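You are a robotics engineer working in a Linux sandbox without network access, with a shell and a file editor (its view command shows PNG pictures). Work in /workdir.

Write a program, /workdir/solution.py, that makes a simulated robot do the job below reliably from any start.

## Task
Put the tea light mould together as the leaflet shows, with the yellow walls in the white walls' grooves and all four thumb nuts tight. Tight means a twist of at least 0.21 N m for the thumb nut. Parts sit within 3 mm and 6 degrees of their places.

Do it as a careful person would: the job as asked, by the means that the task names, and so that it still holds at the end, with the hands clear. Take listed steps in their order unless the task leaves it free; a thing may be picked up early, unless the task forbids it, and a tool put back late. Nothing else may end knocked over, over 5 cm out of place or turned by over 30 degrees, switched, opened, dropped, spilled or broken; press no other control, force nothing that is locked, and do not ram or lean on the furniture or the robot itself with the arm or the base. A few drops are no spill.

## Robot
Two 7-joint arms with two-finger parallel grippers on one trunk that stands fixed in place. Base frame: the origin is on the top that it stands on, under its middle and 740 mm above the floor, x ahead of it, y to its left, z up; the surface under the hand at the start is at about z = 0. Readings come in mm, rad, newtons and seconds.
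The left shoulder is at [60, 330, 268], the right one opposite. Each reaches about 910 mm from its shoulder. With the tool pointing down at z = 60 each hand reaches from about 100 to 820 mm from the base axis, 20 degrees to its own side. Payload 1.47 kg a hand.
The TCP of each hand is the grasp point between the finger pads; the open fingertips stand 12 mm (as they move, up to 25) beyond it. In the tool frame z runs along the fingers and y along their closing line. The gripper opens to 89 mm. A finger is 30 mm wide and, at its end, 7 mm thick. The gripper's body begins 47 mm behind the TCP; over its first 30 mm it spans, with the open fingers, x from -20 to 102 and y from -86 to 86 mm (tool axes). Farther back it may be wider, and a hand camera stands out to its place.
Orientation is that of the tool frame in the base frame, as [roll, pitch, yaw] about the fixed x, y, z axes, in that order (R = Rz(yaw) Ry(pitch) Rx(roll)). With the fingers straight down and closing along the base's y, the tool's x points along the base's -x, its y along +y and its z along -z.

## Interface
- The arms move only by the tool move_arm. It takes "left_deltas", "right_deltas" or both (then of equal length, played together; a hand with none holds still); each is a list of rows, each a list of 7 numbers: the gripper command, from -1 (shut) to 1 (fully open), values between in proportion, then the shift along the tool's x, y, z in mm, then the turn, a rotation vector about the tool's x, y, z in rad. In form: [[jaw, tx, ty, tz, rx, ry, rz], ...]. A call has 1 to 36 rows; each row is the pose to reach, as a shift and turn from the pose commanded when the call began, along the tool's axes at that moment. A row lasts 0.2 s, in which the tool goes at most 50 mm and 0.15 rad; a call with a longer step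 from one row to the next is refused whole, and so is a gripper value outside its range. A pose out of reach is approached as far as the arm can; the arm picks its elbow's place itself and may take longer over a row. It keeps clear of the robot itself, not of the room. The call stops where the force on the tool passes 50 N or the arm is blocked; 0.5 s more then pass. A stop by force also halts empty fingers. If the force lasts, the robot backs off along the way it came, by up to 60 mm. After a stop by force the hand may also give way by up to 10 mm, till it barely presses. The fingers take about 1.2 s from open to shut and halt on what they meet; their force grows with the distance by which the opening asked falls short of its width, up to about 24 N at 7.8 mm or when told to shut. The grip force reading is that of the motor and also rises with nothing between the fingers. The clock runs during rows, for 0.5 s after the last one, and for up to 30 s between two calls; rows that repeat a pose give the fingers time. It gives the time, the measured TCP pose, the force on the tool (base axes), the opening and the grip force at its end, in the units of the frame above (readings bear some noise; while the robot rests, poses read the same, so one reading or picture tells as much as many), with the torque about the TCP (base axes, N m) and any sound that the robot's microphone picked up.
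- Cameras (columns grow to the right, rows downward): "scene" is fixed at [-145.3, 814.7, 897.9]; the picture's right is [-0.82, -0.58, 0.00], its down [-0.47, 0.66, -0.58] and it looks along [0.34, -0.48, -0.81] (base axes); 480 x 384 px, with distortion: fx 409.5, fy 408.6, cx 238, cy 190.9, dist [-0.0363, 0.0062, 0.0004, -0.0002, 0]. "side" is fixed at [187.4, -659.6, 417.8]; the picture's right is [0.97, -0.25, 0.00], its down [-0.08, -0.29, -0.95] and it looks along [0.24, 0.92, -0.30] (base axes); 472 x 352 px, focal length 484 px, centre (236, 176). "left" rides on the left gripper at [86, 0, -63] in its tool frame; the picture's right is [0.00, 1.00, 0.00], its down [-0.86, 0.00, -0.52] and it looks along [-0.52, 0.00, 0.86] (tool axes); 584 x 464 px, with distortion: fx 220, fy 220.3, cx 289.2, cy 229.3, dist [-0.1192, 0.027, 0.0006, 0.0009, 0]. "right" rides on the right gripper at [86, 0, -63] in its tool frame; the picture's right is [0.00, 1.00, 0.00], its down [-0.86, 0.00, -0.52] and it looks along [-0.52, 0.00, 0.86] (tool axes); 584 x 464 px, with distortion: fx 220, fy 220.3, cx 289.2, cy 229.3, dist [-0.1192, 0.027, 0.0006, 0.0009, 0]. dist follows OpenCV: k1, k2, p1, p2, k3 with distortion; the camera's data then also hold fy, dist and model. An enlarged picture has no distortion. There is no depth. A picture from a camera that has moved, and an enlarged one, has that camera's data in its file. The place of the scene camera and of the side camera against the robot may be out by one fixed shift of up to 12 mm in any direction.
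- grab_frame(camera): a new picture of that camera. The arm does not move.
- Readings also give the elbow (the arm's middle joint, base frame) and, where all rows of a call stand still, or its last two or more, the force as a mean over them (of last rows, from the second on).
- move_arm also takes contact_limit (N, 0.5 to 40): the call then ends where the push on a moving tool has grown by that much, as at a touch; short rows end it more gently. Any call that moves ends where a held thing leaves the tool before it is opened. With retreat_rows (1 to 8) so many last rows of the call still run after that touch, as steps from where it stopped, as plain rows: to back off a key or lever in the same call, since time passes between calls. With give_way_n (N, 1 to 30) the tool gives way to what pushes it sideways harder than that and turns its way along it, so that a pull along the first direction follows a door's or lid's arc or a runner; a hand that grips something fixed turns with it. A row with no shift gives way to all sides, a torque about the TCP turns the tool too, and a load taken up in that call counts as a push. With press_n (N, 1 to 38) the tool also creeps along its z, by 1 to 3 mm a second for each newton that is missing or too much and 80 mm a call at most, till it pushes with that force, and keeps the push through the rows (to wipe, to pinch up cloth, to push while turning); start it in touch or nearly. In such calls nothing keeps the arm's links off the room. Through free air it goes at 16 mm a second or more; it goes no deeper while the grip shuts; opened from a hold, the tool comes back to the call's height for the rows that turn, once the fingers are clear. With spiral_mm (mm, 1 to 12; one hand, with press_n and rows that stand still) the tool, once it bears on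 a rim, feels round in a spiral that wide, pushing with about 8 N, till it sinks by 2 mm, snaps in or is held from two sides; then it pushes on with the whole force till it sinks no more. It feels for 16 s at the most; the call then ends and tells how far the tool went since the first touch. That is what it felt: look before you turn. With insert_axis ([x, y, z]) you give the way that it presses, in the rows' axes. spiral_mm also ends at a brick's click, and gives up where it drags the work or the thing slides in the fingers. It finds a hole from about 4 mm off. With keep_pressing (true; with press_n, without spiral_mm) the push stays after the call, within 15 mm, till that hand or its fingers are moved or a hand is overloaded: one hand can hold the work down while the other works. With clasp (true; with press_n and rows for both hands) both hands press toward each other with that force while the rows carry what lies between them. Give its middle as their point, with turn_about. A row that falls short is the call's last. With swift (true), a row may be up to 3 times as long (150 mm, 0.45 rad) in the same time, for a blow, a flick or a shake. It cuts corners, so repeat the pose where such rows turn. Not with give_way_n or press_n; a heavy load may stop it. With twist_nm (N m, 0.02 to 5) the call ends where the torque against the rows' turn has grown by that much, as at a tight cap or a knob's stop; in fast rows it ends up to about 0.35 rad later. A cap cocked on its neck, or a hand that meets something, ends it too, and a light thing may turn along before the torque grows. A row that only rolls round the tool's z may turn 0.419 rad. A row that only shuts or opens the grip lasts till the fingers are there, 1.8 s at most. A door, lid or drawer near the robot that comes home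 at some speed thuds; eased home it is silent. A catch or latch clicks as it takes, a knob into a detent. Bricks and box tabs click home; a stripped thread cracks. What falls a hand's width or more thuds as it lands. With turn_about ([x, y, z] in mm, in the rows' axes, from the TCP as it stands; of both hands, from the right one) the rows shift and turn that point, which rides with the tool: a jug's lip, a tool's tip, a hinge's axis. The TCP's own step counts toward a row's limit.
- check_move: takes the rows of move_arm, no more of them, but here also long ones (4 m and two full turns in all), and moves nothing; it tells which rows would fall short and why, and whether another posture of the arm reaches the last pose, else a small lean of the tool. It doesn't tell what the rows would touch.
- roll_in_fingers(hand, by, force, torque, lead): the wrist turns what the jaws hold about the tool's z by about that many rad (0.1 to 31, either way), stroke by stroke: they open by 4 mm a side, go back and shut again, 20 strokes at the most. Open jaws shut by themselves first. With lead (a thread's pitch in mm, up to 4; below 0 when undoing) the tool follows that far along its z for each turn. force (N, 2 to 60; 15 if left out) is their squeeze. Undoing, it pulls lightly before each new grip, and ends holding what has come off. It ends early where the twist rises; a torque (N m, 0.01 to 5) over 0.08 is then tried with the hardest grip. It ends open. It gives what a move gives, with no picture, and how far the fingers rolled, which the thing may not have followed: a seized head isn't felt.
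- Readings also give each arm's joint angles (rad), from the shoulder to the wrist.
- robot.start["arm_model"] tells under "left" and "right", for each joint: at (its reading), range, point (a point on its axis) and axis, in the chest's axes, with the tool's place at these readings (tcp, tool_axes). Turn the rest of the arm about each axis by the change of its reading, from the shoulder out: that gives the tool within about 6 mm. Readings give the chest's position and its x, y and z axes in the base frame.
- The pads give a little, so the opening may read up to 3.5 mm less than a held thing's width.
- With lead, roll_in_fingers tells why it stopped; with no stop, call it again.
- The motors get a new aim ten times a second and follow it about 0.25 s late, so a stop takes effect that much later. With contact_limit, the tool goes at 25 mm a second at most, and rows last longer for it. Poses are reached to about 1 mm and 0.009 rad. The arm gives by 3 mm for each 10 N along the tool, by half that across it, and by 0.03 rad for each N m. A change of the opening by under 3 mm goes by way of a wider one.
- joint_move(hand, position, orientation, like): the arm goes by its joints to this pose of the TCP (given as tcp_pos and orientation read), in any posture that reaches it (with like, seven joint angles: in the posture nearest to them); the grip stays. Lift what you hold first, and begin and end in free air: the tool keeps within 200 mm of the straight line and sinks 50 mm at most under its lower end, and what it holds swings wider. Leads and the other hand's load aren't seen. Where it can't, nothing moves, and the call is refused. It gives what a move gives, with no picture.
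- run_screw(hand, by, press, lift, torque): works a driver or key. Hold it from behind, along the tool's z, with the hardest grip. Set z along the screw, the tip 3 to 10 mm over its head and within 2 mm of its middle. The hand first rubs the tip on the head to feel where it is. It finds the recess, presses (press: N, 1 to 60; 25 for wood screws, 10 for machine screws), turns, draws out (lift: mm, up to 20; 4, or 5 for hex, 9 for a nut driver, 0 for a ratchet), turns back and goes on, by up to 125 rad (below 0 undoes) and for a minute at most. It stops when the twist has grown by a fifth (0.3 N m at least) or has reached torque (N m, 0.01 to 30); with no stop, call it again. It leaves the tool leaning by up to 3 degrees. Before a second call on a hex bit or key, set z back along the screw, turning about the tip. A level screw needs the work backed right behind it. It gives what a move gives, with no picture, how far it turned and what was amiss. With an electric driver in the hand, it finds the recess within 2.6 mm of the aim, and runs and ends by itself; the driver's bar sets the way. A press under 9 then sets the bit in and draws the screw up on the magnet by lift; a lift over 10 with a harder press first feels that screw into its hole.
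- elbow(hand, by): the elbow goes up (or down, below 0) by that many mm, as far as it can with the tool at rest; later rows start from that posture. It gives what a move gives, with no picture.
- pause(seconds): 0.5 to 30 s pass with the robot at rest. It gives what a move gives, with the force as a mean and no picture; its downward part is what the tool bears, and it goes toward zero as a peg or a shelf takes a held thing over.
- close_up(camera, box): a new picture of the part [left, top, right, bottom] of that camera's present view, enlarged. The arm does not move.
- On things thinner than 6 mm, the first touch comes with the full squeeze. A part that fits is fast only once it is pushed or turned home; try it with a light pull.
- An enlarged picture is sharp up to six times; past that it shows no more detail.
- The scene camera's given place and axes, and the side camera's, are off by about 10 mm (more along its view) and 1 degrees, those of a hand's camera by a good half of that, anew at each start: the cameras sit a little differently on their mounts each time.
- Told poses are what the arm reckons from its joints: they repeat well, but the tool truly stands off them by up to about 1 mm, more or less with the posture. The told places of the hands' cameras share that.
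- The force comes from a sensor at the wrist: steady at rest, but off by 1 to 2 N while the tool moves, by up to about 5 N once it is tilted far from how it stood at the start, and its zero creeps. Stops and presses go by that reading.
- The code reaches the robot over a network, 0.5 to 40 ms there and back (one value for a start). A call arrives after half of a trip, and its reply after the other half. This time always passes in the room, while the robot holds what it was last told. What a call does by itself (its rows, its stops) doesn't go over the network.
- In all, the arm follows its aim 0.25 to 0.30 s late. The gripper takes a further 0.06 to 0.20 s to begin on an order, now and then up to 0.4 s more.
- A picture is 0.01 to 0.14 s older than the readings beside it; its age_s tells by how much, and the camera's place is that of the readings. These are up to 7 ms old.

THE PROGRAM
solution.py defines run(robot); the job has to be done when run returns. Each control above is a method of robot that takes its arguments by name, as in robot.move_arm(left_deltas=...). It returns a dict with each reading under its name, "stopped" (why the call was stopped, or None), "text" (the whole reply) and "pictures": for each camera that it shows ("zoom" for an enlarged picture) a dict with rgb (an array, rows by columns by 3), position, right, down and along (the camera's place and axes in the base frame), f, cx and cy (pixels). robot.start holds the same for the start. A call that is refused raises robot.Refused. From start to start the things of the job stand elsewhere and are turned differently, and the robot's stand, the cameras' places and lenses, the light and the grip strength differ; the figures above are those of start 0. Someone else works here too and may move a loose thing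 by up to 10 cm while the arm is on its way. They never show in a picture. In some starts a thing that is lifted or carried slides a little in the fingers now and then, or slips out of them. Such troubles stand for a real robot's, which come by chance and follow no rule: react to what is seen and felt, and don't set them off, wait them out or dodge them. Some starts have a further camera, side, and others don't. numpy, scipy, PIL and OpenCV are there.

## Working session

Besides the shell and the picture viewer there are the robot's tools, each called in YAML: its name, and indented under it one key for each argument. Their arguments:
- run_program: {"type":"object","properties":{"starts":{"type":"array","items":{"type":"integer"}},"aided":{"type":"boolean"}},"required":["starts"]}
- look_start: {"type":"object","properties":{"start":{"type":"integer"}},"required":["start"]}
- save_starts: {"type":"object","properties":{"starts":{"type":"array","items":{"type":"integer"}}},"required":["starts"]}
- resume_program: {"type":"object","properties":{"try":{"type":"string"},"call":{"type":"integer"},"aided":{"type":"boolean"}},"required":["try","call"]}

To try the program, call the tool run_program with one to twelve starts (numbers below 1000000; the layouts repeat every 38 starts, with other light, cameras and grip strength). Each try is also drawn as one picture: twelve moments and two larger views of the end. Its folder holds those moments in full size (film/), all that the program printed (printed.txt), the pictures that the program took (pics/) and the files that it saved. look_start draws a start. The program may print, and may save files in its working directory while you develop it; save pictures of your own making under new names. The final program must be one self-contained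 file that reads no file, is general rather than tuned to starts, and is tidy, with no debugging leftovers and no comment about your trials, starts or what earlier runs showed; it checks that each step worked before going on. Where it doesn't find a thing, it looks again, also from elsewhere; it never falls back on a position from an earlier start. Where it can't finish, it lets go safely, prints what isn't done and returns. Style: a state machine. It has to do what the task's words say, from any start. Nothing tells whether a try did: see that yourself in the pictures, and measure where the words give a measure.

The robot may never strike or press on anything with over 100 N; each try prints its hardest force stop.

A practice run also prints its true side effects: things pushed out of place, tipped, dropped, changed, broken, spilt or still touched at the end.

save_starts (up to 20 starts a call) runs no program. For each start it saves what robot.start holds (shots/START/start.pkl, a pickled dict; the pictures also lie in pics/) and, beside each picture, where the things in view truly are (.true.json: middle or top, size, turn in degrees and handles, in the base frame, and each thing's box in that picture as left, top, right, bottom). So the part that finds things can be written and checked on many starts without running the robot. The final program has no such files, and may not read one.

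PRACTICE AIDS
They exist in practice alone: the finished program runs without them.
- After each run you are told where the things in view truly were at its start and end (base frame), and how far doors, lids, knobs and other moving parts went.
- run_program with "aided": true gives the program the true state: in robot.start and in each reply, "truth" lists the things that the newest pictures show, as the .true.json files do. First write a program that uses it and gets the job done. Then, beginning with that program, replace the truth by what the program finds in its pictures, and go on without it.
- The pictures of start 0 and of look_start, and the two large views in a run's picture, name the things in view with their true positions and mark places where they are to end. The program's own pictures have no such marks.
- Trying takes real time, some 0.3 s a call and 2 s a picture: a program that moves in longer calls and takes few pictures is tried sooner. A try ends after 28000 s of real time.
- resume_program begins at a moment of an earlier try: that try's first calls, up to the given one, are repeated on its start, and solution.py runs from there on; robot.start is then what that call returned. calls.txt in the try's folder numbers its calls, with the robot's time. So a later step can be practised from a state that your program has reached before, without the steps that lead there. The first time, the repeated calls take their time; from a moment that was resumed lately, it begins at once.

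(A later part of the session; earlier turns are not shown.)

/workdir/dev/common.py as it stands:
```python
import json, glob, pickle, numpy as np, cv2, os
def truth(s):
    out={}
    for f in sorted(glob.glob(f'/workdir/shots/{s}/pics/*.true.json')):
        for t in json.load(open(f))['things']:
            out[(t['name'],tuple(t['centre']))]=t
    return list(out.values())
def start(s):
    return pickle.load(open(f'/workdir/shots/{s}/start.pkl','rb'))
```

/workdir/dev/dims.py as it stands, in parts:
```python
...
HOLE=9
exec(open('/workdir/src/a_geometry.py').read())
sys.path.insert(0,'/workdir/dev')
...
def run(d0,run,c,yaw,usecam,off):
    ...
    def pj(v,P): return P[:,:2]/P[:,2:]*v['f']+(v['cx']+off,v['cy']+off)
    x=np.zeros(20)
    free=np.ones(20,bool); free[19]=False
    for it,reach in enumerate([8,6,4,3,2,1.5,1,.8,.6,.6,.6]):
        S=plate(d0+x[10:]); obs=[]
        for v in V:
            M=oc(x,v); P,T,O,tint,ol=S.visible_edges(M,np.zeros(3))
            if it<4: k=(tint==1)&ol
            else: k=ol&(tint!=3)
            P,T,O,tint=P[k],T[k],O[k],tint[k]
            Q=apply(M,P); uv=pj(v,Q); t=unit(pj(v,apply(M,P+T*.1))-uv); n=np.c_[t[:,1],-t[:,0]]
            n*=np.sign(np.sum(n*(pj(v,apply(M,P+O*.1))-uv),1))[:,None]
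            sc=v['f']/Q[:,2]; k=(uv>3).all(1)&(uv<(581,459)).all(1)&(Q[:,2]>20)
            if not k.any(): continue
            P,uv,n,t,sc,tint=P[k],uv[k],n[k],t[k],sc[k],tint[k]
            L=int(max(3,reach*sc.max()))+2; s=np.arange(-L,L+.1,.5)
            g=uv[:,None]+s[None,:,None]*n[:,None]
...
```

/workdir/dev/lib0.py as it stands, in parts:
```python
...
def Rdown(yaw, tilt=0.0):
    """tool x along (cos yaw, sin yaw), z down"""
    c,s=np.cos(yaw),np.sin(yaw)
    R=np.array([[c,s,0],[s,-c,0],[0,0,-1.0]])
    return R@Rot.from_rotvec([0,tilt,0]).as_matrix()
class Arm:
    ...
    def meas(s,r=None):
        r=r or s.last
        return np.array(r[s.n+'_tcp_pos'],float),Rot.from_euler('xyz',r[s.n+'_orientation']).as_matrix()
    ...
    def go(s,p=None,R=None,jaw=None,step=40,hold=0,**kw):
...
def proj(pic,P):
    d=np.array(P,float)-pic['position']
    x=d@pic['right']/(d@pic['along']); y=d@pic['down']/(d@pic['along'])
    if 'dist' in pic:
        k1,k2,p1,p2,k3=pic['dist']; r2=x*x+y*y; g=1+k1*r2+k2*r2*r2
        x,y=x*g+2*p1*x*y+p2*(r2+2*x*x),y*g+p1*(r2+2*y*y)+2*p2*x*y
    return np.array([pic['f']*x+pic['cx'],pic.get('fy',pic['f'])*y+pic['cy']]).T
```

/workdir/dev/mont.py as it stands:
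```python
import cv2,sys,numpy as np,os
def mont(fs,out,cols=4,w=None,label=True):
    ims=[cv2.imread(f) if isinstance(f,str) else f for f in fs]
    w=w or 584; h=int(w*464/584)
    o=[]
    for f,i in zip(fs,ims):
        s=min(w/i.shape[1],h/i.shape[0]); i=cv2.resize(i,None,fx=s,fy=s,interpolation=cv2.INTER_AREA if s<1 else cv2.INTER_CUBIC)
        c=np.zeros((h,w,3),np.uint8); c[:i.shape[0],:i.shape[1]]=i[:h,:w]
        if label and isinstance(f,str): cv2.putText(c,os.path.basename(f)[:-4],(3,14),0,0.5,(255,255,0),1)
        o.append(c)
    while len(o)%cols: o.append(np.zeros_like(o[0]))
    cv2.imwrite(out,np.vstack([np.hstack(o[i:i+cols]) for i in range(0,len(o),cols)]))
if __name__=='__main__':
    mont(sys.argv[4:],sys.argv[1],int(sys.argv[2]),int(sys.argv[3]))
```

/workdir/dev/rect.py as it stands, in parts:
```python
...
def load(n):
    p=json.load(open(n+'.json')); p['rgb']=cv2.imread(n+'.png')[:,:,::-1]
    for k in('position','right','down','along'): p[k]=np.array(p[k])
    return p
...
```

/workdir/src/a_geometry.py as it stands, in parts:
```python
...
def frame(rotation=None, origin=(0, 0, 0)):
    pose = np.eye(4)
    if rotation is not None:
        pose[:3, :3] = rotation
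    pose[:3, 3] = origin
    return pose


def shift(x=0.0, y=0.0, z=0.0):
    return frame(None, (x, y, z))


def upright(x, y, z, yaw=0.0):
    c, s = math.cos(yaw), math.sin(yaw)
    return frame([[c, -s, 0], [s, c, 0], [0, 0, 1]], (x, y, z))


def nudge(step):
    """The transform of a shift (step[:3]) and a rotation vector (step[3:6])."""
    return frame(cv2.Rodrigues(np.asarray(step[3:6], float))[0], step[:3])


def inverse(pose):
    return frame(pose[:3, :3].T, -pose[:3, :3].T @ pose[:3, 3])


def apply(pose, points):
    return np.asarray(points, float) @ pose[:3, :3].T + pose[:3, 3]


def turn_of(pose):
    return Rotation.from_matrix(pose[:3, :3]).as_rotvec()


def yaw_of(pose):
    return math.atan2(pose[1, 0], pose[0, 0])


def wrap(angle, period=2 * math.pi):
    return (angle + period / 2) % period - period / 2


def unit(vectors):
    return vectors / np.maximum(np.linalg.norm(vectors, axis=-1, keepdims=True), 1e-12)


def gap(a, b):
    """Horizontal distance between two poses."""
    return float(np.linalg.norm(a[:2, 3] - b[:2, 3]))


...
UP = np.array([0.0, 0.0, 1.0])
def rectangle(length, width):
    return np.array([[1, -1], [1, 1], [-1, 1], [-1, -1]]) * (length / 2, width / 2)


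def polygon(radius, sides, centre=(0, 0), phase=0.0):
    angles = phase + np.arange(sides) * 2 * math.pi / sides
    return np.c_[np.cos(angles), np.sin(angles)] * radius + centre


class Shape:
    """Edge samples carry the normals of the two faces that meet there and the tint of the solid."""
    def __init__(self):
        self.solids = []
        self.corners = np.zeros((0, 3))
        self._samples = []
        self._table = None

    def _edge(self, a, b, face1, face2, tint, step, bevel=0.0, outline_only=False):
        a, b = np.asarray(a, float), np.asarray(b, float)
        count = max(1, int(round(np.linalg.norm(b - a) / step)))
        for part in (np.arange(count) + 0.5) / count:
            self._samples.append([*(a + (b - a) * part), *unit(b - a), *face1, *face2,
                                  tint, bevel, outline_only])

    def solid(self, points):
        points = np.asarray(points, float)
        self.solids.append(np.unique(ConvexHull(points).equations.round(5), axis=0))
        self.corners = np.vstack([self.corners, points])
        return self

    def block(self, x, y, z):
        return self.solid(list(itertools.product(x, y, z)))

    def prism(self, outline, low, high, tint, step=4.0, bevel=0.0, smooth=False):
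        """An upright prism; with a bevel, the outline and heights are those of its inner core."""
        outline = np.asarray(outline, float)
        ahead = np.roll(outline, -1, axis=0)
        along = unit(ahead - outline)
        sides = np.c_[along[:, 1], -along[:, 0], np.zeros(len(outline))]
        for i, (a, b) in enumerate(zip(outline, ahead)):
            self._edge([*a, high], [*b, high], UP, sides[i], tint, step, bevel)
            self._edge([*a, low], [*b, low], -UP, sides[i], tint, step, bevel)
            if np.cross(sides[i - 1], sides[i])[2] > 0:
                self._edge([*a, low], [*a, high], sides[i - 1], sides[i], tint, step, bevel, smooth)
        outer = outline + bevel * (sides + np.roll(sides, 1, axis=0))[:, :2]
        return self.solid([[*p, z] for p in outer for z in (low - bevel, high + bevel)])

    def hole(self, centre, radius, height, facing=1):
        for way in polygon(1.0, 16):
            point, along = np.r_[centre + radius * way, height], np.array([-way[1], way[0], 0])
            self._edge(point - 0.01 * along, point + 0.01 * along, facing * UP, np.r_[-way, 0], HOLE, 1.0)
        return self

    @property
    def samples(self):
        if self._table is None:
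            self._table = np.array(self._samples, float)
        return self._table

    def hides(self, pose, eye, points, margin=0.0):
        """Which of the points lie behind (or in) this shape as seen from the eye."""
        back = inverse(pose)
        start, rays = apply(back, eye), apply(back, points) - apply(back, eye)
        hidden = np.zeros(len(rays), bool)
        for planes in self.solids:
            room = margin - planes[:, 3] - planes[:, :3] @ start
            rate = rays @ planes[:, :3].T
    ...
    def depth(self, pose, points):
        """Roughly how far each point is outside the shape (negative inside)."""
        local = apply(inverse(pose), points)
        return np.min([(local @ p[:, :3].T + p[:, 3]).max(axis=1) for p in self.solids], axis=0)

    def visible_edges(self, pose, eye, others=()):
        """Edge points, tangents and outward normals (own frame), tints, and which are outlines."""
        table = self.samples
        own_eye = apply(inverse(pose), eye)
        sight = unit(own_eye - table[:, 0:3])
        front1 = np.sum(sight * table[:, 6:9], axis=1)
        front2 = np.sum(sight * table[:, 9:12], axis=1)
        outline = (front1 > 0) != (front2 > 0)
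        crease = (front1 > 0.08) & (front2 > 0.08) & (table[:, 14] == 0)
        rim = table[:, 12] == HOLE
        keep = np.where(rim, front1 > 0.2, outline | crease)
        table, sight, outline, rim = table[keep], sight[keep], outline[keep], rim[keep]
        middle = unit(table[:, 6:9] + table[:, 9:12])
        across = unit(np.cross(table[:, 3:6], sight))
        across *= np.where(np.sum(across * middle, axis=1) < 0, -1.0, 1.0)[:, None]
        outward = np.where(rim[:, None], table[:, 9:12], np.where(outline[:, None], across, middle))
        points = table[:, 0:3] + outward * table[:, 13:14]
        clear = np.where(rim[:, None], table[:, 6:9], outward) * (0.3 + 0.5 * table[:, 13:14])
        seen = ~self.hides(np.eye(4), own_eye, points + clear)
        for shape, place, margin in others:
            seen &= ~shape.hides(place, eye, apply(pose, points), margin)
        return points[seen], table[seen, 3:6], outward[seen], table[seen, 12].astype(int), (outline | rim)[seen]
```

View /workdir/tmp/a.png

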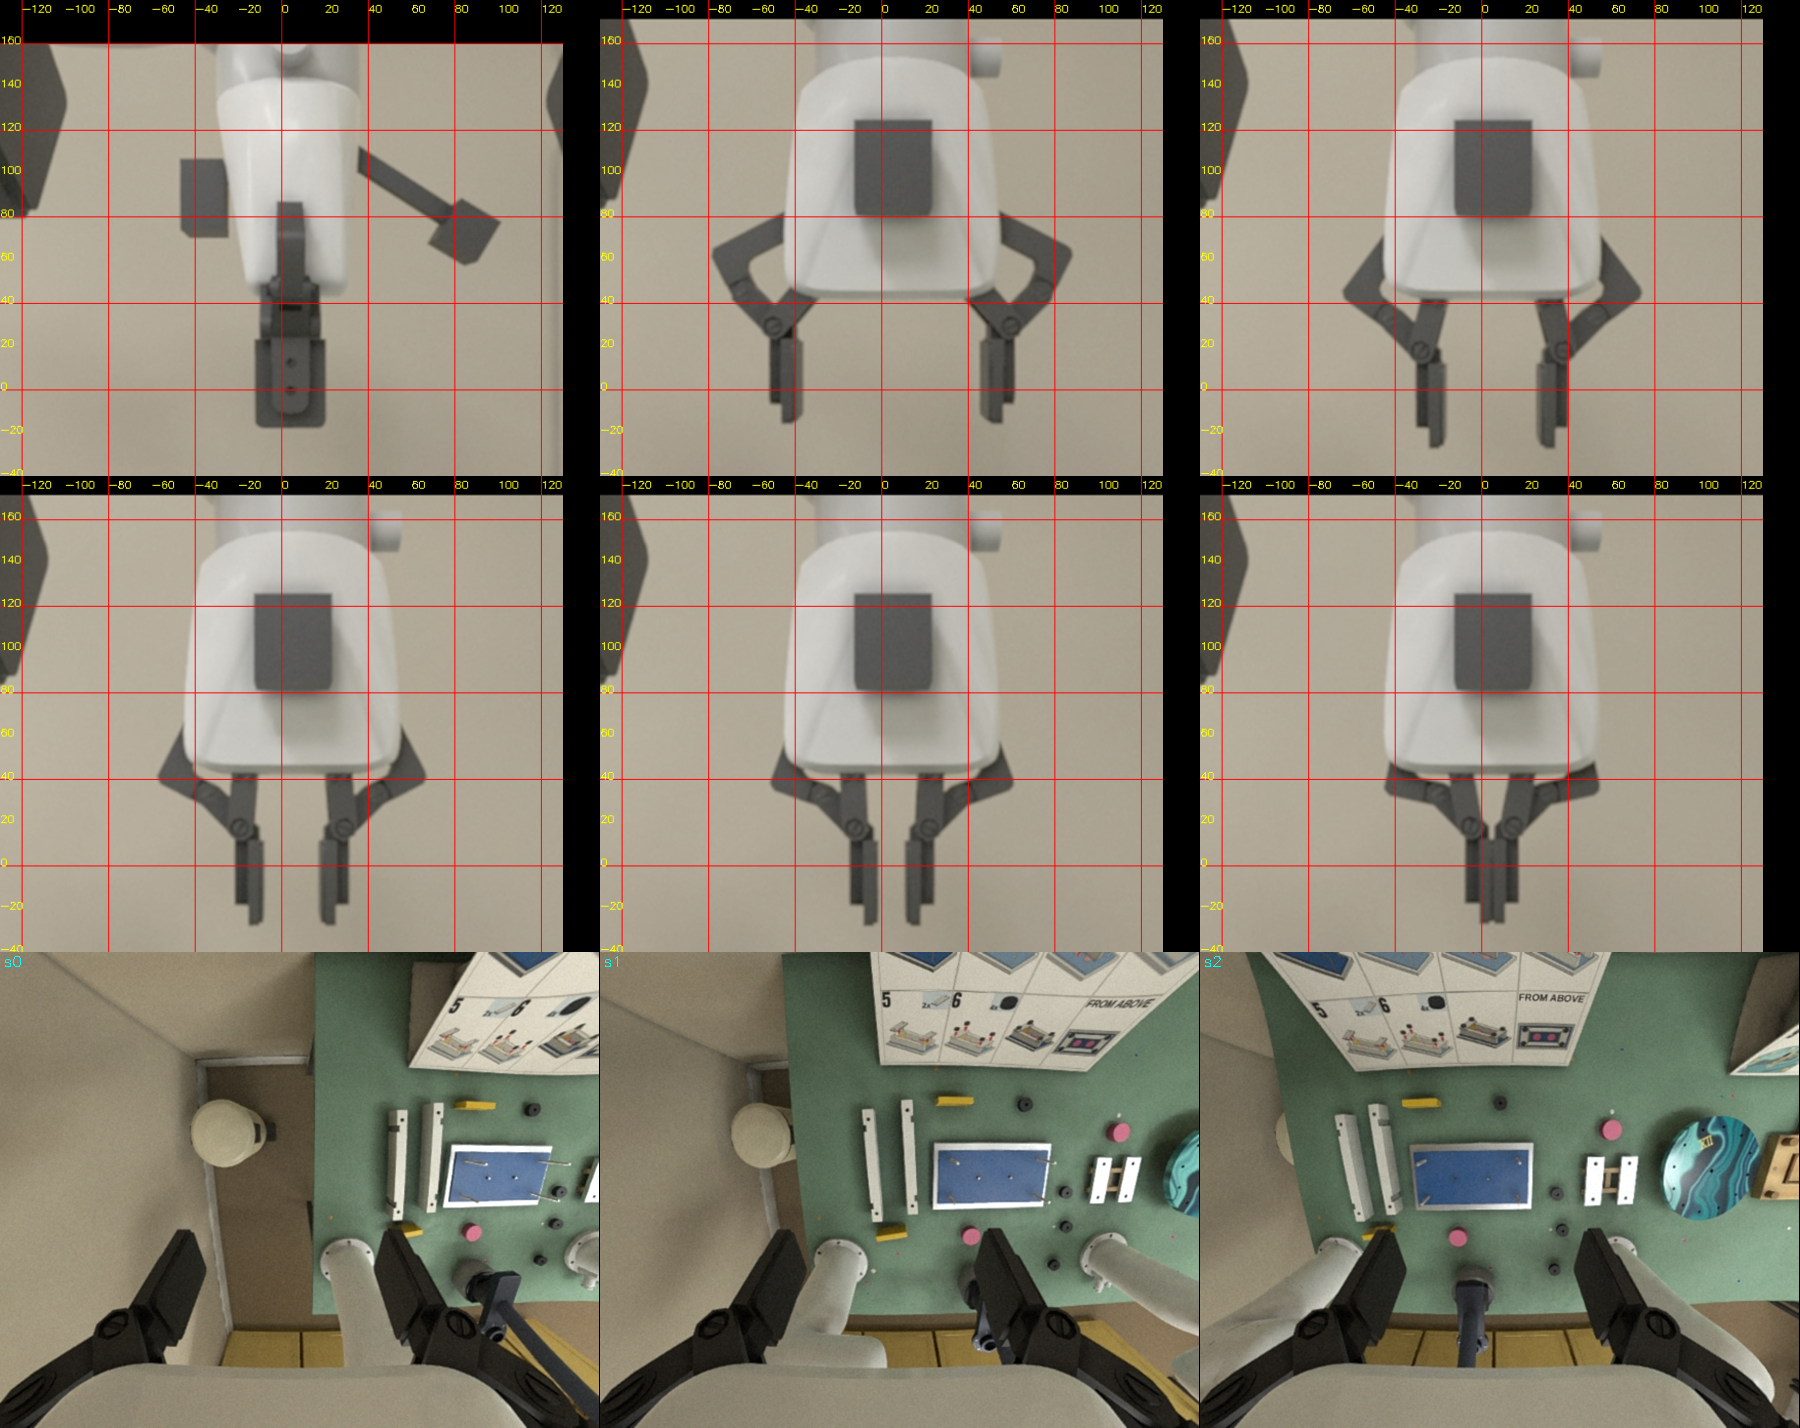

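```bash
cd /workdir; cat > dev/colstat.py <<'EOF'
import sys; sys.path.insert(0,'/workdir/dev')
from common import *
from lib0 import proj
np.set_printoptions(precision=2,suppress=True,linewidth=200)
from collections import defaultdict
S=defaultdict(list)
def lc(rgb):
    l=np.log(rgb+6.0); return np.stack([l[...,0]-l[...,1],l[...,2]-l[...,1],l.mean(-1)],-1)
for s in range(38):
    st=start(s)
    for c in('left','right'):
        p=st['pictures'][c]; im=lc(cv2.GaussianBlur(p['rgb'].astype('f4'),(0,0),.8))
        g=(im[...,0]<-.12)&(im[...,1]<-.03)&(im[...,0]>-.6); g[300:]=False
        t=np.median(im[g],0); S['table'].append(t); S['tablelo'].append(np.percentile(im[g],3,axis=0)-t); S['tablehi'].append(np.percentile(im[g],97,axis=0)-t)
        for th in truth(s):
            n=th['name']; P=np.array(th['centre'],float); P[2]=th['foot_top_z'][1]
            if n=='mould plate': P[2]=20; 
            if n=='mould leaflet': P=P+[-85,0,-250]
            if n=='thumb nut': P[2]=9;P[0]-=4
            if 'wall' in n: P[2]=33
            u,v=proj(p,P)
            if 20<u<560 and 10<v<270 and (P-p['position'])@p['along']>100: S[n].append(im[int(v),int(u)]-t)
        S['finger'].append(im[330,170]-t)
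for k,v in S.items():
    v=np.array(v); print(k,len(v),*[np.percentile(v[:,i],[2,15,50,85,98]) for i in range(3)])
EOF
python3 dev/colstat.py
cat > dev/ov.py <<'EOF'
import math, itertools, sys, numpy as np, cv2
from scipy.spatial.transform import Rotation
from scipy.spatial import ConvexHull
sys.path.insert(0,'/workdir/dev')
from rect import load
from lib0 import proj
from common import *
from mont import mont
def line(im,p,pts,k,col=(0,0,255)):
    pts=np.array(pts,float); q=np.vstack([np.linspace(a,b,8) for a,b in zip(pts,np.roll(pts,-1,0))])
    d=q-p['position']; z=d@p['along']
    ok=(z>20)&(np.hypot(d@p['right'],d@p['down'])<2*z)
    uv=proj(p,q)*k
    for a,b,o in zip(uv[:-1],uv[1:],ok[:-1]&ok[1:]):
        if o: cv2.line(im,tuple(a.astype(int)),tuple(b.astype(int)),col,1)
def circ(c,r,z): return [[c[0]+r*np.cos(a),c[1]+r*np.sin(a),z] for a in np.arange(16)*np.pi/8]
ims=[]
for p,s in [(load('runs/007_start20/s0'),20),(load('runs/007_start20/s1'),20),(start(15)['pictures']['side'],15),(start(32)['pictures']['scene'],32),(start(32)['pictures']['side'],32),(start(12)['pictures']['side'],12)]:
    k=1.6; im=cv2.resize(np.ascontiguousarray(p['rgb'][:,:,::-1]),None,fx=k,fy=k)
    for t in truth(s):
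        if 'leaflet' in t['name']:
            a=np.radians(t['yaw']+90); R=np.array([[np.cos(a),-np.sin(a),0],[np.sin(a),np.cos(a),0],[0,0,1]])
            line(im,p,np.array([[-96,-210,0],[-96,210,0],[-96+160,210,265],[-96+160,-210,265]])@R.T+[*t['centre'][:2],0],k)
    for y in(330,-330):
        line(im,p,circ((60,y),63,8),k); line(im,p,circ((60,y),48,150),k)
    line(im,p,circ((0,0),45,0),k,(0,255,255)); line(im,p,circ((0,0),45,50),k,(0,255,255))
    line(im,p,[[50,25,100],[50,-25,100],[-100,-25,100],[-100,25,100]],k,(255,255,0)); line(im,p,[[0,0,100],[-100,0,700]],k,(255,0,255))
    ims.append(im)
mont(ims,'tmp/a.png',3,660)
EOF
python3 dev/ov.py
```

```text
table 76 [-0.22 -0.19 -0.17 -0.14 -0.13] [-0.27 -0.24 -0.22 -0.18 -0.16] [4.35 4.43 4.54 4.62 4.74]
tablelo 76 [-0.29 -0.21 -0.03 -0.02 -0.01] [-0.1  -0.07 -0.06 -0.04 -0.03] [-0.81 -0.67 -0.55 -0.43 -0.32]
tablehi 76 [0.   0.02 0.03 0.04 0.06] [0.03 0.04 0.05 0.16 0.18] [0.17 0.2  0.27 0.36 0.51]
mould plate 66 [-0.3  -0.3  -0.22 -0.08 -0.01] [0.45 0.48 0.56 0.59 0.6 ] [-0.32 -0.27 -0.21  0.07  0.26]
mould core 72 [0.69 0.72 0.76 0.8  0.81] [0.35 0.36 0.37 0.38 0.39] [0.17 0.24 0.31 0.38 0.46]
long mould wall 103 [0.16 0.19 0.2  0.2  0.22] [0.03 0.1  0.11 0.12 0.13] [0.03 0.34 0.54 0.64 0.74]
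short mould wall 97 [0.1  0.35 0.38 0.4  0.41] [-1.33 -1.23 -1.03 -0.66 -0.04] [-0.47 -0.25 -0.03  0.14  0.3 ]
clamp bar 83 [0.14 0.16 0.18 0.19 0.21] [0.13 0.16 0.19 0.21 0.23] [0.48 0.7  0.9  0.99 1.04]
thumb nut 193 [0.   0.08 0.17 0.19 0.22] [-0.01  0.06  0.13  0.17  0.19] [-1.57 -1.03 -0.68 -0.41 -0.04]
clamp bar rest 41 [0.02 0.11 0.31 0.35 0.38] [-0.3  -0.14 -0.08 -0.03  0.02] [-1.74 -1.36 -0.39  0.2   0.27]
mould leaflet 72 [0.19 0.2  0.21 0.22 0.23] [0.08 0.09 0.1  0.11 0.13] [0.36 0.43 0.52 0.65 0.79]
finger 76 [0.17 0.2  0.22 0.25 0.29] [-0.01  0.04  0.07  0.1   0.13] [-1.26 -1.14 -1.02 -0.88 -0.23]
resin clock face 13 [-0.54 -0.51 -0.43 -0.11  0.07] [0.18 0.21 0.24 0.29 0.35] [-0.57 -0.27 -0.03  0.36  0.7 ]
clock face block 1 [0.07 0.07 0.07 0.07 0.07] [0.24 0.24 0.24 0.24 0.24] [-0.22 -0.22 -0.22 -0.22 -0.22]
```

View /workdir/tmp/a.png

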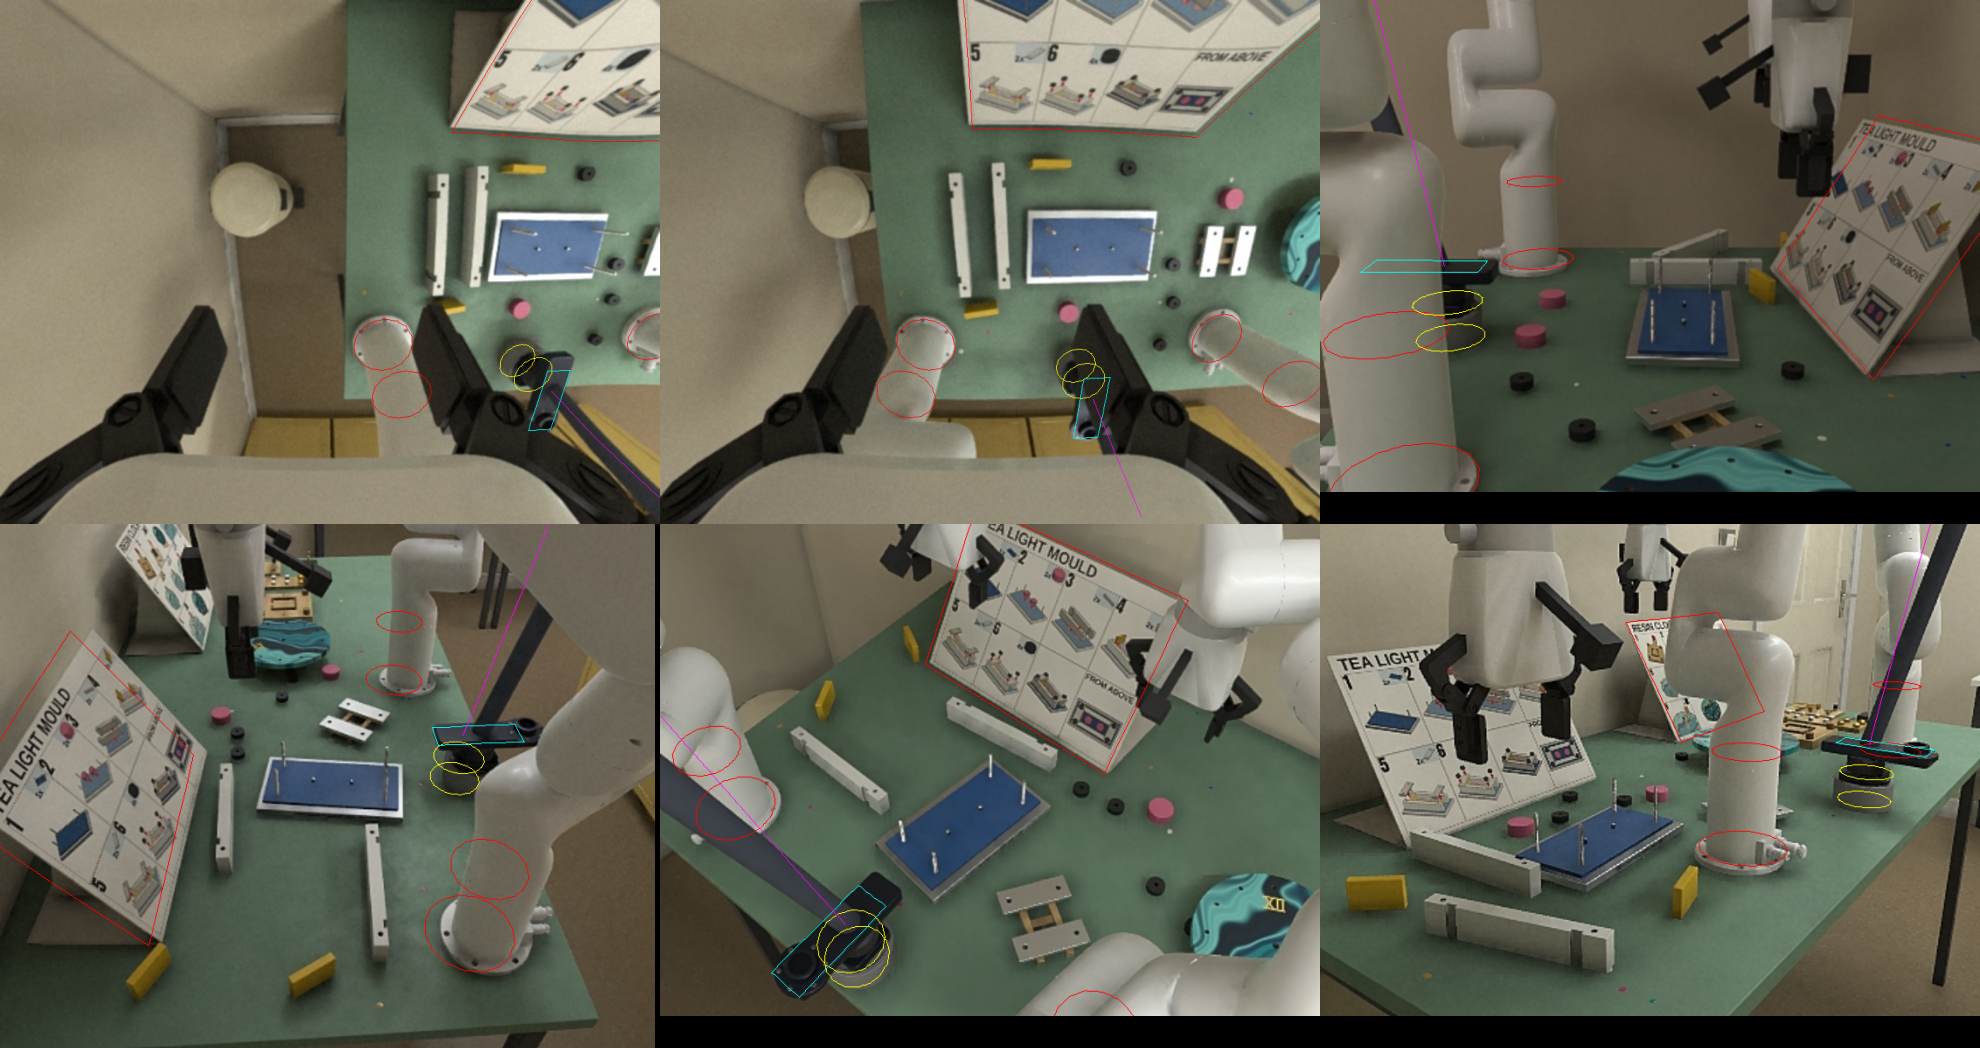

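```bash
cd /workdir; python3 - <<'EOF'
import sys,glob; sys.path.insert(0,'dev')
from rect import *
from lib0 import proj
a=load('runs/004_start0/pics/005_left')
for n,Ps in [('plate',[[316,296,20],[300,330,20],[410,300,0],[290,220,20]]),('pin',[[310,320,20],[300,330,20]]),('stud',[[360,440,0],[330,370,20],[400,400,0]])]:
    z=load('runs/004_start0/'+n)
    for P in Ps:
        u,v=proj(a,P).astype(int); U,V=proj(z,P).astype(int)
        if 5<U<578 and 5<V<455: print(n,P,a['rgb'][v-2:v+3,u-2:u+3].mean((0,1)).round(),z['rgb'][V-4:V+5,U-4:U+5].mean((0,1)).round())
for f in sorted(glob.glob('runs/005_start4/v*.png')):
    im=cv2.imread(f).astype('f4'); m=(im[...,0]>im[...,2]*1.8); g=(im[...,1]>im[...,2]*1.12)&(im[...,1]>im[...,0]*1.1)
    print(f[-10:-4],np.median(im[m],0),np.median(im[g],0),im.mean().round(),end=' | ')
EOF
cat >> dev/dims.py <<'EOF'
EOF
sed -e 's/k=ol&(tint!=3)/k=ol\&(tint!=9)/' -e 's/for uc,off in.*: print/for uc,off in((2,-.5),): print/' -e 's/d0=np.array(.*/d0=np.array([12,232,112,18,92,38,3,77,35,24])/' dev/dims.py > tmp/dims2.py; python3 tmp/dims2.py
```

```text
plate [316, 296, 20] [ 43.  70. 111.] [ 47.  77. 122.]
plate [300, 330, 20] [ 41.  67. 106.] [ 45.  73. 115.]
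plate [410, 300, 0] [61. 75. 62.] [70. 85. 70.]
plate [290, 220, 20] [ 56.  77. 114.] [ 62.  85. 127.]
pin [310, 320, 20] [ 40.  67. 108.] [ 51.  85. 137.]
pin [300, 330, 20] [ 41.  67. 106.] [ 53.  85. 133.]
stud [360, 440, 0] [62. 77. 65.] [76. 94. 79.]
stud [400, 400, 0] [66. 71. 82.] [ 63.  79. 105.]
v0_all [113.  74.  47.] [ 89. 106.  85.] 97.0 | v1_all [126.  86.  58.] [ 94. 112.  90.] 103.0 | v2_all [125.  85.  57.] [ 94. 112.  90.] 100.0 | v3_all [131.  87.  57.] [ 99. 118.  95.] 107.0 | v4_all [117.  77.  47.] [ 89. 106.  85.] 99.0 | v5_all [125.  82.  50.] [ 94. 113.  90.] 104.0 | /v5_c0 [118.  77.  48.] [ 89. 107.  86.] 100.0 | /v5_c1 [114.  79.  57.] [ 89. 103.  84.] 114.0 | /v5_c2 [92. 62. 40.] [51. 64. 52.] 76.0 | /v5_c3 [118.  76.  46.] [ 89. 104.  83.] 95.0 | v6_all [118.  77.  48.] [ 91. 108.  87.] 94.0 | /v6_c0 [109.  72.  46.] [ 88. 106.  85.] 94.0 | /v6_c1 [131.  89.  61.] [ 98. 114.  92.] 122.0 | /v6_c2 [104.  71.  47.] [58. 72. 59.] 73.0 | /v6_c3 [102.  66.  39.] [65. 77. 60.] 86.0 | v7_all [116.  76.  47.] [ 89. 106.  85.] 90.0 | v8_all [122.  80.  50.] [ 94. 112.  90.] 94.0 | /v8_c0 [123.  82.  53.] [ 93. 111.  89.] 108.0 | /v8_c1 [101.  71.  52.] [79. 92. 74.] 102.0 | /v8_c2 [104.  69.  44.] [61. 74. 60.] 83.0 | /v8_c3 [117.  76.  46.] [80. 94. 75.] 88.0 | 2 -0.5
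mount [-3.092  4.791 -2.431] [ 0.395  0.25  -0.309] plate [ 0.251 -0.049] -0.10013104591775343 0.8191742867675499 
 dims [ 12.902 232.101 111.841  19.     92.138  38.055   2.985  76.173  34.156  23.997] mad {0: 0.097, 1: 0.065, 2: 0.103, 3: 0.305}
2 -0.5
mount [-0.538 -1.24   0.672] [-0.193  0.302  0.06 ] plate [ 0.19  -0.318] 0.27631304163152837 4.083932150819813 
 dims [  9.679 231.802 111.454  15.768  92.028  38.019   3.032  72.936  34.048  21.123] mad {0: 0.098, 1: 0.093, 2: 0.132, 3: 0.27}
```

```bash
cd /workdir; cat dev/lib0.py > solution.py; cat >> solution.py <<'EOF'
np.set_printoptions(precision=1,suppress=True)
def run(robot):
    L=Arm(robot,'left')
    def err():
        p,R=L.meas(); return np.r_[p-L.p,1000*Rot.from_matrix(R@L.R.T).as_rotvec()]
    L.go([330,100,200],Rdown(np.radians(-150)),hold=0); print('arrive',err())
    L.last=robot.pause(seconds=.5); print('pause',err())
    L.last=robot.pause(seconds=2); print('pause',err())
    for d in ([.4,0,0],[.4,0,0],[.4,0,0],[.4,0,0],[0,.6,0],[0,.6,0],[0,-.6,0],[-.6,0,0],[.3,0,-3],[.3,0,-3],[0,.3,-3],[0,.3,-3],[0,0,-3],[0,0,-3]):
        L.go(L.p+d); print(d,err())
    for a in (2,2,2,2,-4,-4):
        L.go(None,Rot.from_rotvec([0,0,a/1000]).as_matrix()@L.R); print('yaw',a,err())
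    for k in range(4):
        L.go(L.p+[0,0,-12],step=3); print('down',err())
    r=L.go(L.p+[0,0,-20],step=4,contact_limit=5); print('cl',err(),r['t'])
    r=L.go(L.p+[0,0,60]); print('up',err(),r['t'])
    T=L.p.copy(),L.R.copy()
    for k in range(4):
        p,R=L.meas(); print('servo',p-T[0],1000*Rot.from_matrix(R@T[1].T).as_rotvec())
        L.go(L.p+T[0]-p,T[1]@R.T@L.R)
EOF
```

```text
(no output)
```

run_program:
  starts: [20]

```text
start 20: the program ran to its end; ended at 32 s after 33 calls; force stops 0; side effects: none; picture: runs/008_start20/film.png
truly, at the start (base frame, mm): mould plate middle [265.0, -4.0, 39.0], turned -90.0 degrees; mould core middle [362.0, -287.0, 10.0], turned 24.0 degrees; long mould wall middle [304.0, 171.0, 20.0], turned -177.0 degrees; short mould wall middle [413.0, 87.0, 20.0], turned -180.0 degrees; clamp bar middle [256.0, -259.0, 16.0], turned -89.0 degrees; mould core middle [130.0, 31.0, 10.0], turned 172.0 degrees; long mould wall middle [288.0, 242.0, 20.0], turned 3.0 degrees; short mould wall middle [144.0, 208.0, 20.0], turned -171.0 degrees; clamp bar middle [258.0, -333.0, 16.0], turned -89.0 degrees; thumb nut middle [227.0, -183.0, 8.0], turned -163.0 degrees; thumb nut middle [411.0, -63.0, 8.0], turned -112.0 degrees; thumb nut middle [40.0, -191.0, 8.0], turned 178.0 degrees; thumb nut middle [143.0, -201.0, 8.0], turned -112.0 degrees; mould leaflet middle [580.0, 15.0, 133.0], turned -90.0 degrees; clamp bar rest middle [257.0, -296.0, 6.0], turned -89.0 degrees; resin clock face middle [286.0, -500.0, 46.0], turned -65.0 degrees
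truly, at the end (base frame, mm): mould plate middle [265.0, -4.0, 39.0], turned -90.0 degrees; mould core middle [362.0, -287.0, 10.0], turned 24.0 degrees; long mould wall middle [304.0, 171.0, 20.0], turned -177.0 degrees; short mould wall middle [413.0, 87.0, 20.0], turned -180.0 degrees; clamp bar middle [256.0, -259.0, 16.0], turned -89.0 degrees; mould core middle [130.0, 31.0, 10.0], turned 172.0 degrees; long mould wall middle [288.0, 242.0, 20.0], turned 3.0 degrees; short mould wall middle [144.0, 208.0, 20.0], turned -171.0 degrees; clamp bar middle [258.0, -333.0, 16.0], turned -89.0 degrees; thumb nut middle [227.0, -183.0, 8.0], turned -163.0 degrees; thumb nut middle [411.0, -63.0, 8.0], turned -112.0 degrees; thumb nut middle [40.0, -191.0, 8.0], turned 178.0 degrees; thumb nut middle [143.0, -201.0, 8.0], turned -112.0 degrees; mould leaflet middle [580.0, 15.0, 133.0], turned -90.0 degrees; clamp bar rest middle [257.0, -296.0, 6.0], turned -89.0 degrees; resin clock face middle [286.0, -500.0, 46.0], turned -65.0 degrees
arrive [-0.3  0.6 -0.8 -1.4 -0.8  4. ]
pause [-0.1  0.6 -0.6 -2.9  1.8 -0. ]
pause [-0.1  0.6 -0.6 -2.9  1.8 -0. ]
[0.4, 0, 0] [ 0.1 -0.5 -0.7 -2.9  1.8 -0. ]
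[0.4, 0, 0] [-0.2 -0.5 -0.6 -2.9  1.8 -0. ]
[0.4, 0, 0] [ 0.4 -0.1 -0.6 -2.9  1.8 -0. ]
[0.4, 0, 0] [-0.1 -0.2 -0.6 -2.9  1.8 -0. ]
[0, 0.6, 0] [-0.1 -0.8 -0.6 -2.9  1.8 -0. ]
[0, 0.6, 0] [ 0.2  0.2  0.5 -2.9  1.8 -0. ]
[0, -0.6, 0] [-0.3 -0.9  0.2 -2.9  1.8 -0. ]
[-0.6, 0, 0] [ 0.4 -0.8  0.2 -2.9  1.8 -0. ]
[0.3, 0, -3] [ 0.  -0.6  0.1 -2.9  1.8 -0. ]
[0.3, 0, -3] [-0.2 -0.7 -0.2 -2.9  1.8 -0. ]
[0, 0.3, -3] [-0.6  0.  -0.5 -2.9  1.8 -0. ]
[0, 0.3, -3] [ 0.1 -0.3 -0.1 -2.9  1.8 -0. ]
[0, 0, -3] [ 0.1 -0.1 -0.2 -2.9  1.8 -0. ]
[0, 0, -3] [ 0.1 -0.2 -0.5 -2.9  1.8 -0. ]
yaw 2 [ 0.1 -0.2 -0.3 -2.9  1.8 -2. ]
yaw 2 [ 0.1 -0.2 -0.4 -2.9  1.8 -4. ]
yaw 2 [ 0.1 -0.2 -0.4 -2.9  1.8  3. ]
yaw 2 [ 0.1 -0.2 -0.4 -2.9  1.8  1. ]
yaw -4 [ 0.1 -0.2 -0.4 -2.9  1.8  5. ]
yaw -4 [ 0.1 -0.2 -0.4 -3.4  2.7 -0. ]
down [-0.2 -0.1 -0.1 -3.4  2.7 -0. ]
down [ 0.  -0.2 -0.1 -1.6  3.7 -0. ]
down [-0.2  0.1 -0.7 -3.4  2.7 -0. ]
down [ 0.1 -0.1 -0.2 -3.4  2.7 -0. ]
cl [ 0.1 -0.3  0.  -3.4  2.7 -0. ] 27.6
up [ 0.2  0.2 -0.2 -5.1  1.7  0. ] 28.5
servo [ 0.2  0.2 -0.2] [-5.1  1.7  0. ]
servo [-0.4 -1.1 -0.1] [ 7.3 -1.5  0. ]
servo [0.3 0.3 0. ] [-2.9  1.8 -0. ]
servo [0.3 0.3 0.1] [-2.9  1.8 -0. ]
```

```bash
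cd /workdir; cat > src/0_head.py <<'EOF'
"""Puts the tea light mould together: cores, long walls, short walls, clamp bars, thumb nuts.

The hand cameras find everything by fitting models of the parts to edges in the pictures.  A state
machine takes one part at a time from the table to its seat and checks each step by sight and feel.
Lengths are in millimetres, angles in radians.
"""

import functools
import itertools
import math

import cv2
import numpy as np
from scipy.spatial import ConvexHull
from scipy.spatial.transform import Rotation

# What a surface looks like.  HOLE marks the rim of a hole, which is darker inside.
BLUE, PINK, YELLOW, PALE, DARK, METAL, NOT_TABLE, HOLE = range(8)


EOF
python3 - <<'EOF'
import re
s=open('/workdir/src/a_geometry.py').read()
s=s.replace('''        self._table = None

    def _edge''','''
    def _edge''')
s=s.replace('''    @property
    def samples(self):
        if self._table is None:
            self._table = np.array(self._samples, float)
        return self._table
''','''    @functools.cached_property
    def samples(self):
        return np.array(self._samples, float)

    @functools.cached_property
    def skin(self):
        """Points along the edges of the solids, for measuring clearances."""
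        points = [self.corners]
        for hull in self._hulls:
            for face, beside in enumerate(hull.neighbors):
                for k, other in enumerate(beside):
                    if other > face and hull.equations[face, :3] @ hull.equations[other, :3] < 0.999:
                        a, b = hull.points[np.delete(hull.simplices[face], k)]
                        points.append(np.linspace(a, b, 2 + int(np.linalg.norm(b - a) / 7))[1:-1])
        return np.vstack(points)

    @functools.cached_property
    def ball(self):
        middle = (self.corners.min(axis=0) + self.corners.max(axis=0)) / 2
        return middle, np.linalg.norm(self.corners - middle, axis=1).max()
''')
s=s.replace('''        self.solids.append(np.unique(ConvexHull(points).equations.round(5), axis=0))
''','''        self._hulls.append(ConvexHull(points))
        self.solids.append(np.unique(self._hulls[-1].equations.round(5), axis=0))
''').replace('''        self._samples = []
''','''        self._samples = []
        self._hulls = []
''')
s=s.replace('''    def block(self''','''    def post(self, centre, radius, low, high):
        return self.solid([[*p, z] for p in polygon(radius * 1.03, 12, centre) for z in (low, high)])

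    def block(self''')
s=s.replace("def _edge(","def edge(").replace("self._edge(","self.edge(")
s=s.replace('''        return points[seen], table[seen, 3:6], outward[seen], table[seen, 12].astype(int), (outline | rim)[seen]
''','''        tints = table[:, 12].astype(int)
        return points[seen], table[seen, 3:6], outward[seen], tints[seen], (outline | rim)[seen]


def separation(shape, pose, other, place, enough):
    """A lower bound on the distance between two shapes, worked out only up to `enough`."""
    nearest = enough
    for (one, at), (two, to) in itertools.permutations([(shape, pose), (other, place)]):
        middle, radius = two.ball
        if np.linalg.norm(apply(to, middle) - apply(at, one.ball[0])) > radius + one.ball[1] + enough:
            break
        points = apply(inverse(to) @ at, one.skin)
        inside = (points > two.corners.min(axis=0) - enough) & (points < two.corners.max(axis=0) + enough)
        points = points[inside.all(axis=1)]
        if len(points):
            nearest = min(nearest, two.depth(np.eye(4), points).min())
    return nearest
''')
open('/workdir/src/a_geometry.py','w').write(s)
EOF
cat > src/b_parts.py <<'EOF'


# ----------------------------------------------------------------------------
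# The kit, the other things on the table, and the gripper
# ----------------------------------------------------------------------------

PLATE_TOP, MAT_TOP, PIN_TOP, STUD_TOP = 12.0, 18.0, 25.0, 77.0
STUD_X, STUD_Y, PIN_X, GROOVE_X = 92.0, 38.0, 34.0, 77.0
WALL_TOP = MAT_TOP + 40.0
BAR_TOP = WALL_TOP + 8.0
STUDS = [(i * STUD_X, j * STUD_Y) for i, j in ((1, 1), (-1, -1), (1, -1), (-1, 1))]
REST_TOP = 12.0


def plate_shape():
    shape = Shape().prism(rectangle(248.4, 138.4), 0.8, PLATE_TOP - 0.8, METAL, 6.0, bevel=0.8)
    shape.prism(rectangle(231.0, 110.8), PLATE_TOP + 0.5, MAT_TOP - 0.5, BLUE, 4.0, bevel=0.5)
    for stud in STUDS:
        shape.prism(polygon(3.0, 20, stud), MAT_TOP, STUD_TOP - 1.5, METAL, 5.0, smooth=True)
    for side in (1, -1):
        shape.post((side * PIN_X, 0), 3.0, MAT_TOP, PIN_TOP)
    return shape


def long_wall_shape():
    """The grooves are on the +y side."""
    outline = [(110, -10), (110, 10)]
    for x in (GROOVE_X, -GROOVE_X):
        outline += [(x + 6.8, 10), (x + 6.8, 5.2), (x - 6.8, 5.2), (x - 6.8, 10)]
    shape = Shape().prism(outline + [(-110, 10), (-110, -10)], -20, 20, PALE, 4.0)
    for x, side in itertools.product((STUD_X, -STUD_X), (1, -1)):
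        shape.hole((x, 0), 3.7, 20 * side, side)
    return shape


def bar_shape():
    shape = Shape().prism(rectangle(104, 36), -4, 4, METAL, 3.0)
    for x, side in itertools.product((STUD_Y, -STUD_Y), (1, -1)):
        shape.hole((x, 0), 3.7, 4 * side, side)
    return shape


def nut_shape():
    shape = Shape().prism(polygon(13.75, 36), -7.5, 7.5, DARK, 3.0, smooth=True)
    return shape.hole((0, 0), 3.1, 7.5).hole((0, 0), 3.1, -7.5, -1)


def leaflet_shape():
    """A board that leans away along +x from its foot at x = 0."""
    shape, top = Shape(), np.array([160.0, 0, 265])
    front = unit(np.array([-265.0, 0, 160]))
    shape.edge((0, -210, 0), (0, 210, 0), front, -front, PALE, 10.0)
    for side in (1, -1):
        shape.edge((0, 210 * side, 0), top + (0, 210 * side, 0), front, -front, PALE, 10.0)
    return shape.solid([(x, y, z) for x, z in ((0, 0), (160, 265), (193, 0)) for y in (210, -210)])


class Kind:
    """A kind of part.  Its frame is at its middle, z up, and the fingers close along its y."""

    def __init__(self, name, shape, size, tint, seats, entry, tip_height, symmetry):
        self.name, self.shape, self.tint, self.seats = name, shape, tint, seats
        self.length, self.width, self.height = size
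        self.entry = entry              # height at which its underside first meets the mould
        self.tip_height = tip_height    # of the fingertips over its underside
        self.symmetry = symmetry        # turns about z that leave it the same; None if round

    @property
    def outline(self):
        if self.symmetry is None:
            return polygon(self.width / 2, 16)
        return rectangle(self.length, self.width)


PLATE = plate_shape()
CORE = Kind("mould core", Shape().prism(polygon(19.5, 40), -9, 9, PINK, 3.0, bevel=0.5, smooth=True),
            (40, 40, 19), PINK, [upright(s * PIN_X, 0, MAT_TOP + 9.5) for s in (1, -1)],
            PIN_TOP, 3.5, None)
LONG_WALL = Kind("long wall", long_wall_shape(), (220, 20, 40), PALE,
                 [upright(0, -STUD_Y, MAT_TOP + 20), upright(0, STUD_Y, MAT_TOP + 20, math.pi)],
                 STUD_TOP, 16.0, (0,))
SHORT_WALL = Kind("short wall", Shape().prism(rectangle(62.6, 9.6), -18.8, 18.8, YELLOW, 2.5, bevel=1.2),
                  (65, 12, 40), YELLOW, [upright(s * GROOVE_X, 0, MAT_TOP + 20, math.pi / 2) for s in (1, -1)],
                  WALL_TOP, 16.0, (0, math.pi))
BAR = Kind("clamp bar", bar_shape(), (104, 36, 8), METAL,
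           [upright(s * STUD_X, 0, WALL_TOP + 4, math.pi / 2) for s in (1, -1)], STUD_TOP, 1.5, (0, math.pi))
NUT = Kind("thumb nut", nut_shape(), (27.5, 27.5, 15), DARK, [upright(x, y, BAR_TOP + 7.5) for x, y in STUDS],
           STUD_TOP, 3.0, None)
LEAFLET_ORDER = (CORE, LONG_WALL, SHORT_WALL, BAR, NUT)

LEAFLET = leaflet_shape()
CLOCK = Shape().prism(polygon(110, 48), 40, 52, NOT_TABLE, 15.0, smooth=True).post((0, 0), 71, 0, 40)
BAR_REST = Shape().block((-27, 27), (-60, 60), (0, REST_TOP))
ARM_BASE = (Shape().post((0, 0), 65, 0, 12).post((0, 0), 49, 0, 160).post((0, 0), 85, 160, 340)
            .block((-110, 0), (-35, 35), (0, 60)))
TRUNK = (Shape().post((0, 0), 52, 0, 75).block((-115, 68), (-30, 30), (70, 105))
         .solid([(x + dx, y, z) for x, z in ((0, 100), (-110, 760)) for dx in (-25, 25) for y in (-25, 25)]))

FULL_OPENING = 89.0
WRIST_BACK, WRIST_OFFSET = 247.0, 76.0


def fingertip(opening):
    """How far the fingertips stand beyond the TCP; they swing out on links as they close."""
    return math.sqrt(54.7 ** 2 - (opening / 2 - 9) ** 2) - 29.7


@functools.lru_cache(maxsize=None)
def gripper(opening, with_camera=True):
    shape, half, tip = Shape(), opening / 2, fingertip(opening)
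    for s in (1, -1):
        shape.block((-16, 16), (s * half, s * (half + 7.5)), (tip - 39, tip))
        shape.block((-9.5, 9.5), (s * half, s * (half + 14)), (tip - 40, tip - 9))
        shape.block((-14, 14), (s * min(half, 25), s * (half + 18)), (-47, tip - 36))
        links = ((half + 5, tip - 40), (half + 18, tip - 40), (min(half + 49, 88), tip - 58),
                 (min(half + 49, 88), tip - 76), (45, -85))
        shape.solid([(x, s * y, z) for x in (-8, 8) for y, z in links])
    shape.solid([(s * x, y, z) for s in (1, -1) for x, z in ((24, -43), (34, -140)) for y in (-50, 50)])
    if with_camera:
        shape.block((-52, -25), (-18, 18), (-108, -68)).block((60, 106), (-24, 24), (-95, -52))
        shape.post((0, 0), 50, -300, -140)
    return shape
EOF
cat > src/c_vision.py <<'EOF'


# ----------------------------------------------------------------------------
# Pictures
# ----------------------------------------------------------------------------

def ramp(values, low, high):
    return np.clip((values - low) / (high - low), 0, 1)


def log_colour(rgb):
    """Redness, blueness (both against green) and brightness; exposure changes only the last."""
    logs = np.log(rgb + 6.0)
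    return np.dstack([logs[..., 0] - logs[..., 1], logs[..., 2] - logs[..., 1], logs.mean(axis=2)])


def table_colour(rgb):
    colour = log_colour(cv2.GaussianBlur(rgb.astype(np.float32), (0, 0), 1.5)).reshape(-1, 3)
    green = (colour[:, 0] < -0.08) & (colour[:, 1] < -0.08) & (colour[:, 1] > -0.45)
    return np.median(colour[green] if green.any() else colour, axis=0)


def camera_pose(picture):
    axes = np.column_stack([picture["right"], picture["down"], picture["along"]])
    return frame(Rotation.from_matrix(axes).as_matrix(), picture["position"])


class Lens:
    def __init__(self, picture):
        self.size = np.array(picture["rgb"].shape[1::-1])
        self.focal = np.array([picture["f"], picture.get("fy", picture["f"])])
        self.centre = np.array([picture["cx"], picture["cy"]]) - 0.5
        self.distortion = picture.get("dist")

    def pixels(self, points):
        """Where points of the camera frame appear."""
        flat = points[..., :2] / np.maximum(points[..., 2:], 1.0)
        if self.distortion is not None:
            k1, k2, p1, p2, _ = self.distortion
            x, y = flat[..., 0], flat[..., 1]
            r2 = x * x + y * y
            radial = 1 + k1 * r2 + k2 * r2 * r2
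            flat = np.stack([x * radial + 2 * p1 * x * y + p2 * (r2 + 2 * x * x),
                             y * radial + p1 * (r2 + 2 * y * y) + 2 * p2 * x * y], axis=-1)
        return flat * self.focal + self.centre

    def shows(self, points, border=2):
        pixels = self.pixels(points)
        return (points[..., 2] > 20) & ((pixels > border) & (pixels < self.size - 1 - border)).all(axis=-1)


def sample(image, pixels):
    pixels = np.clip(pixels, -1e4, 1e4).astype(np.float32)
    return cv2.remap(image, pixels[..., 0], pixels[..., 1], cv2.INTER_LINEAR, borderMode=cv2.BORDER_REPLICATE)


class View(Lens):
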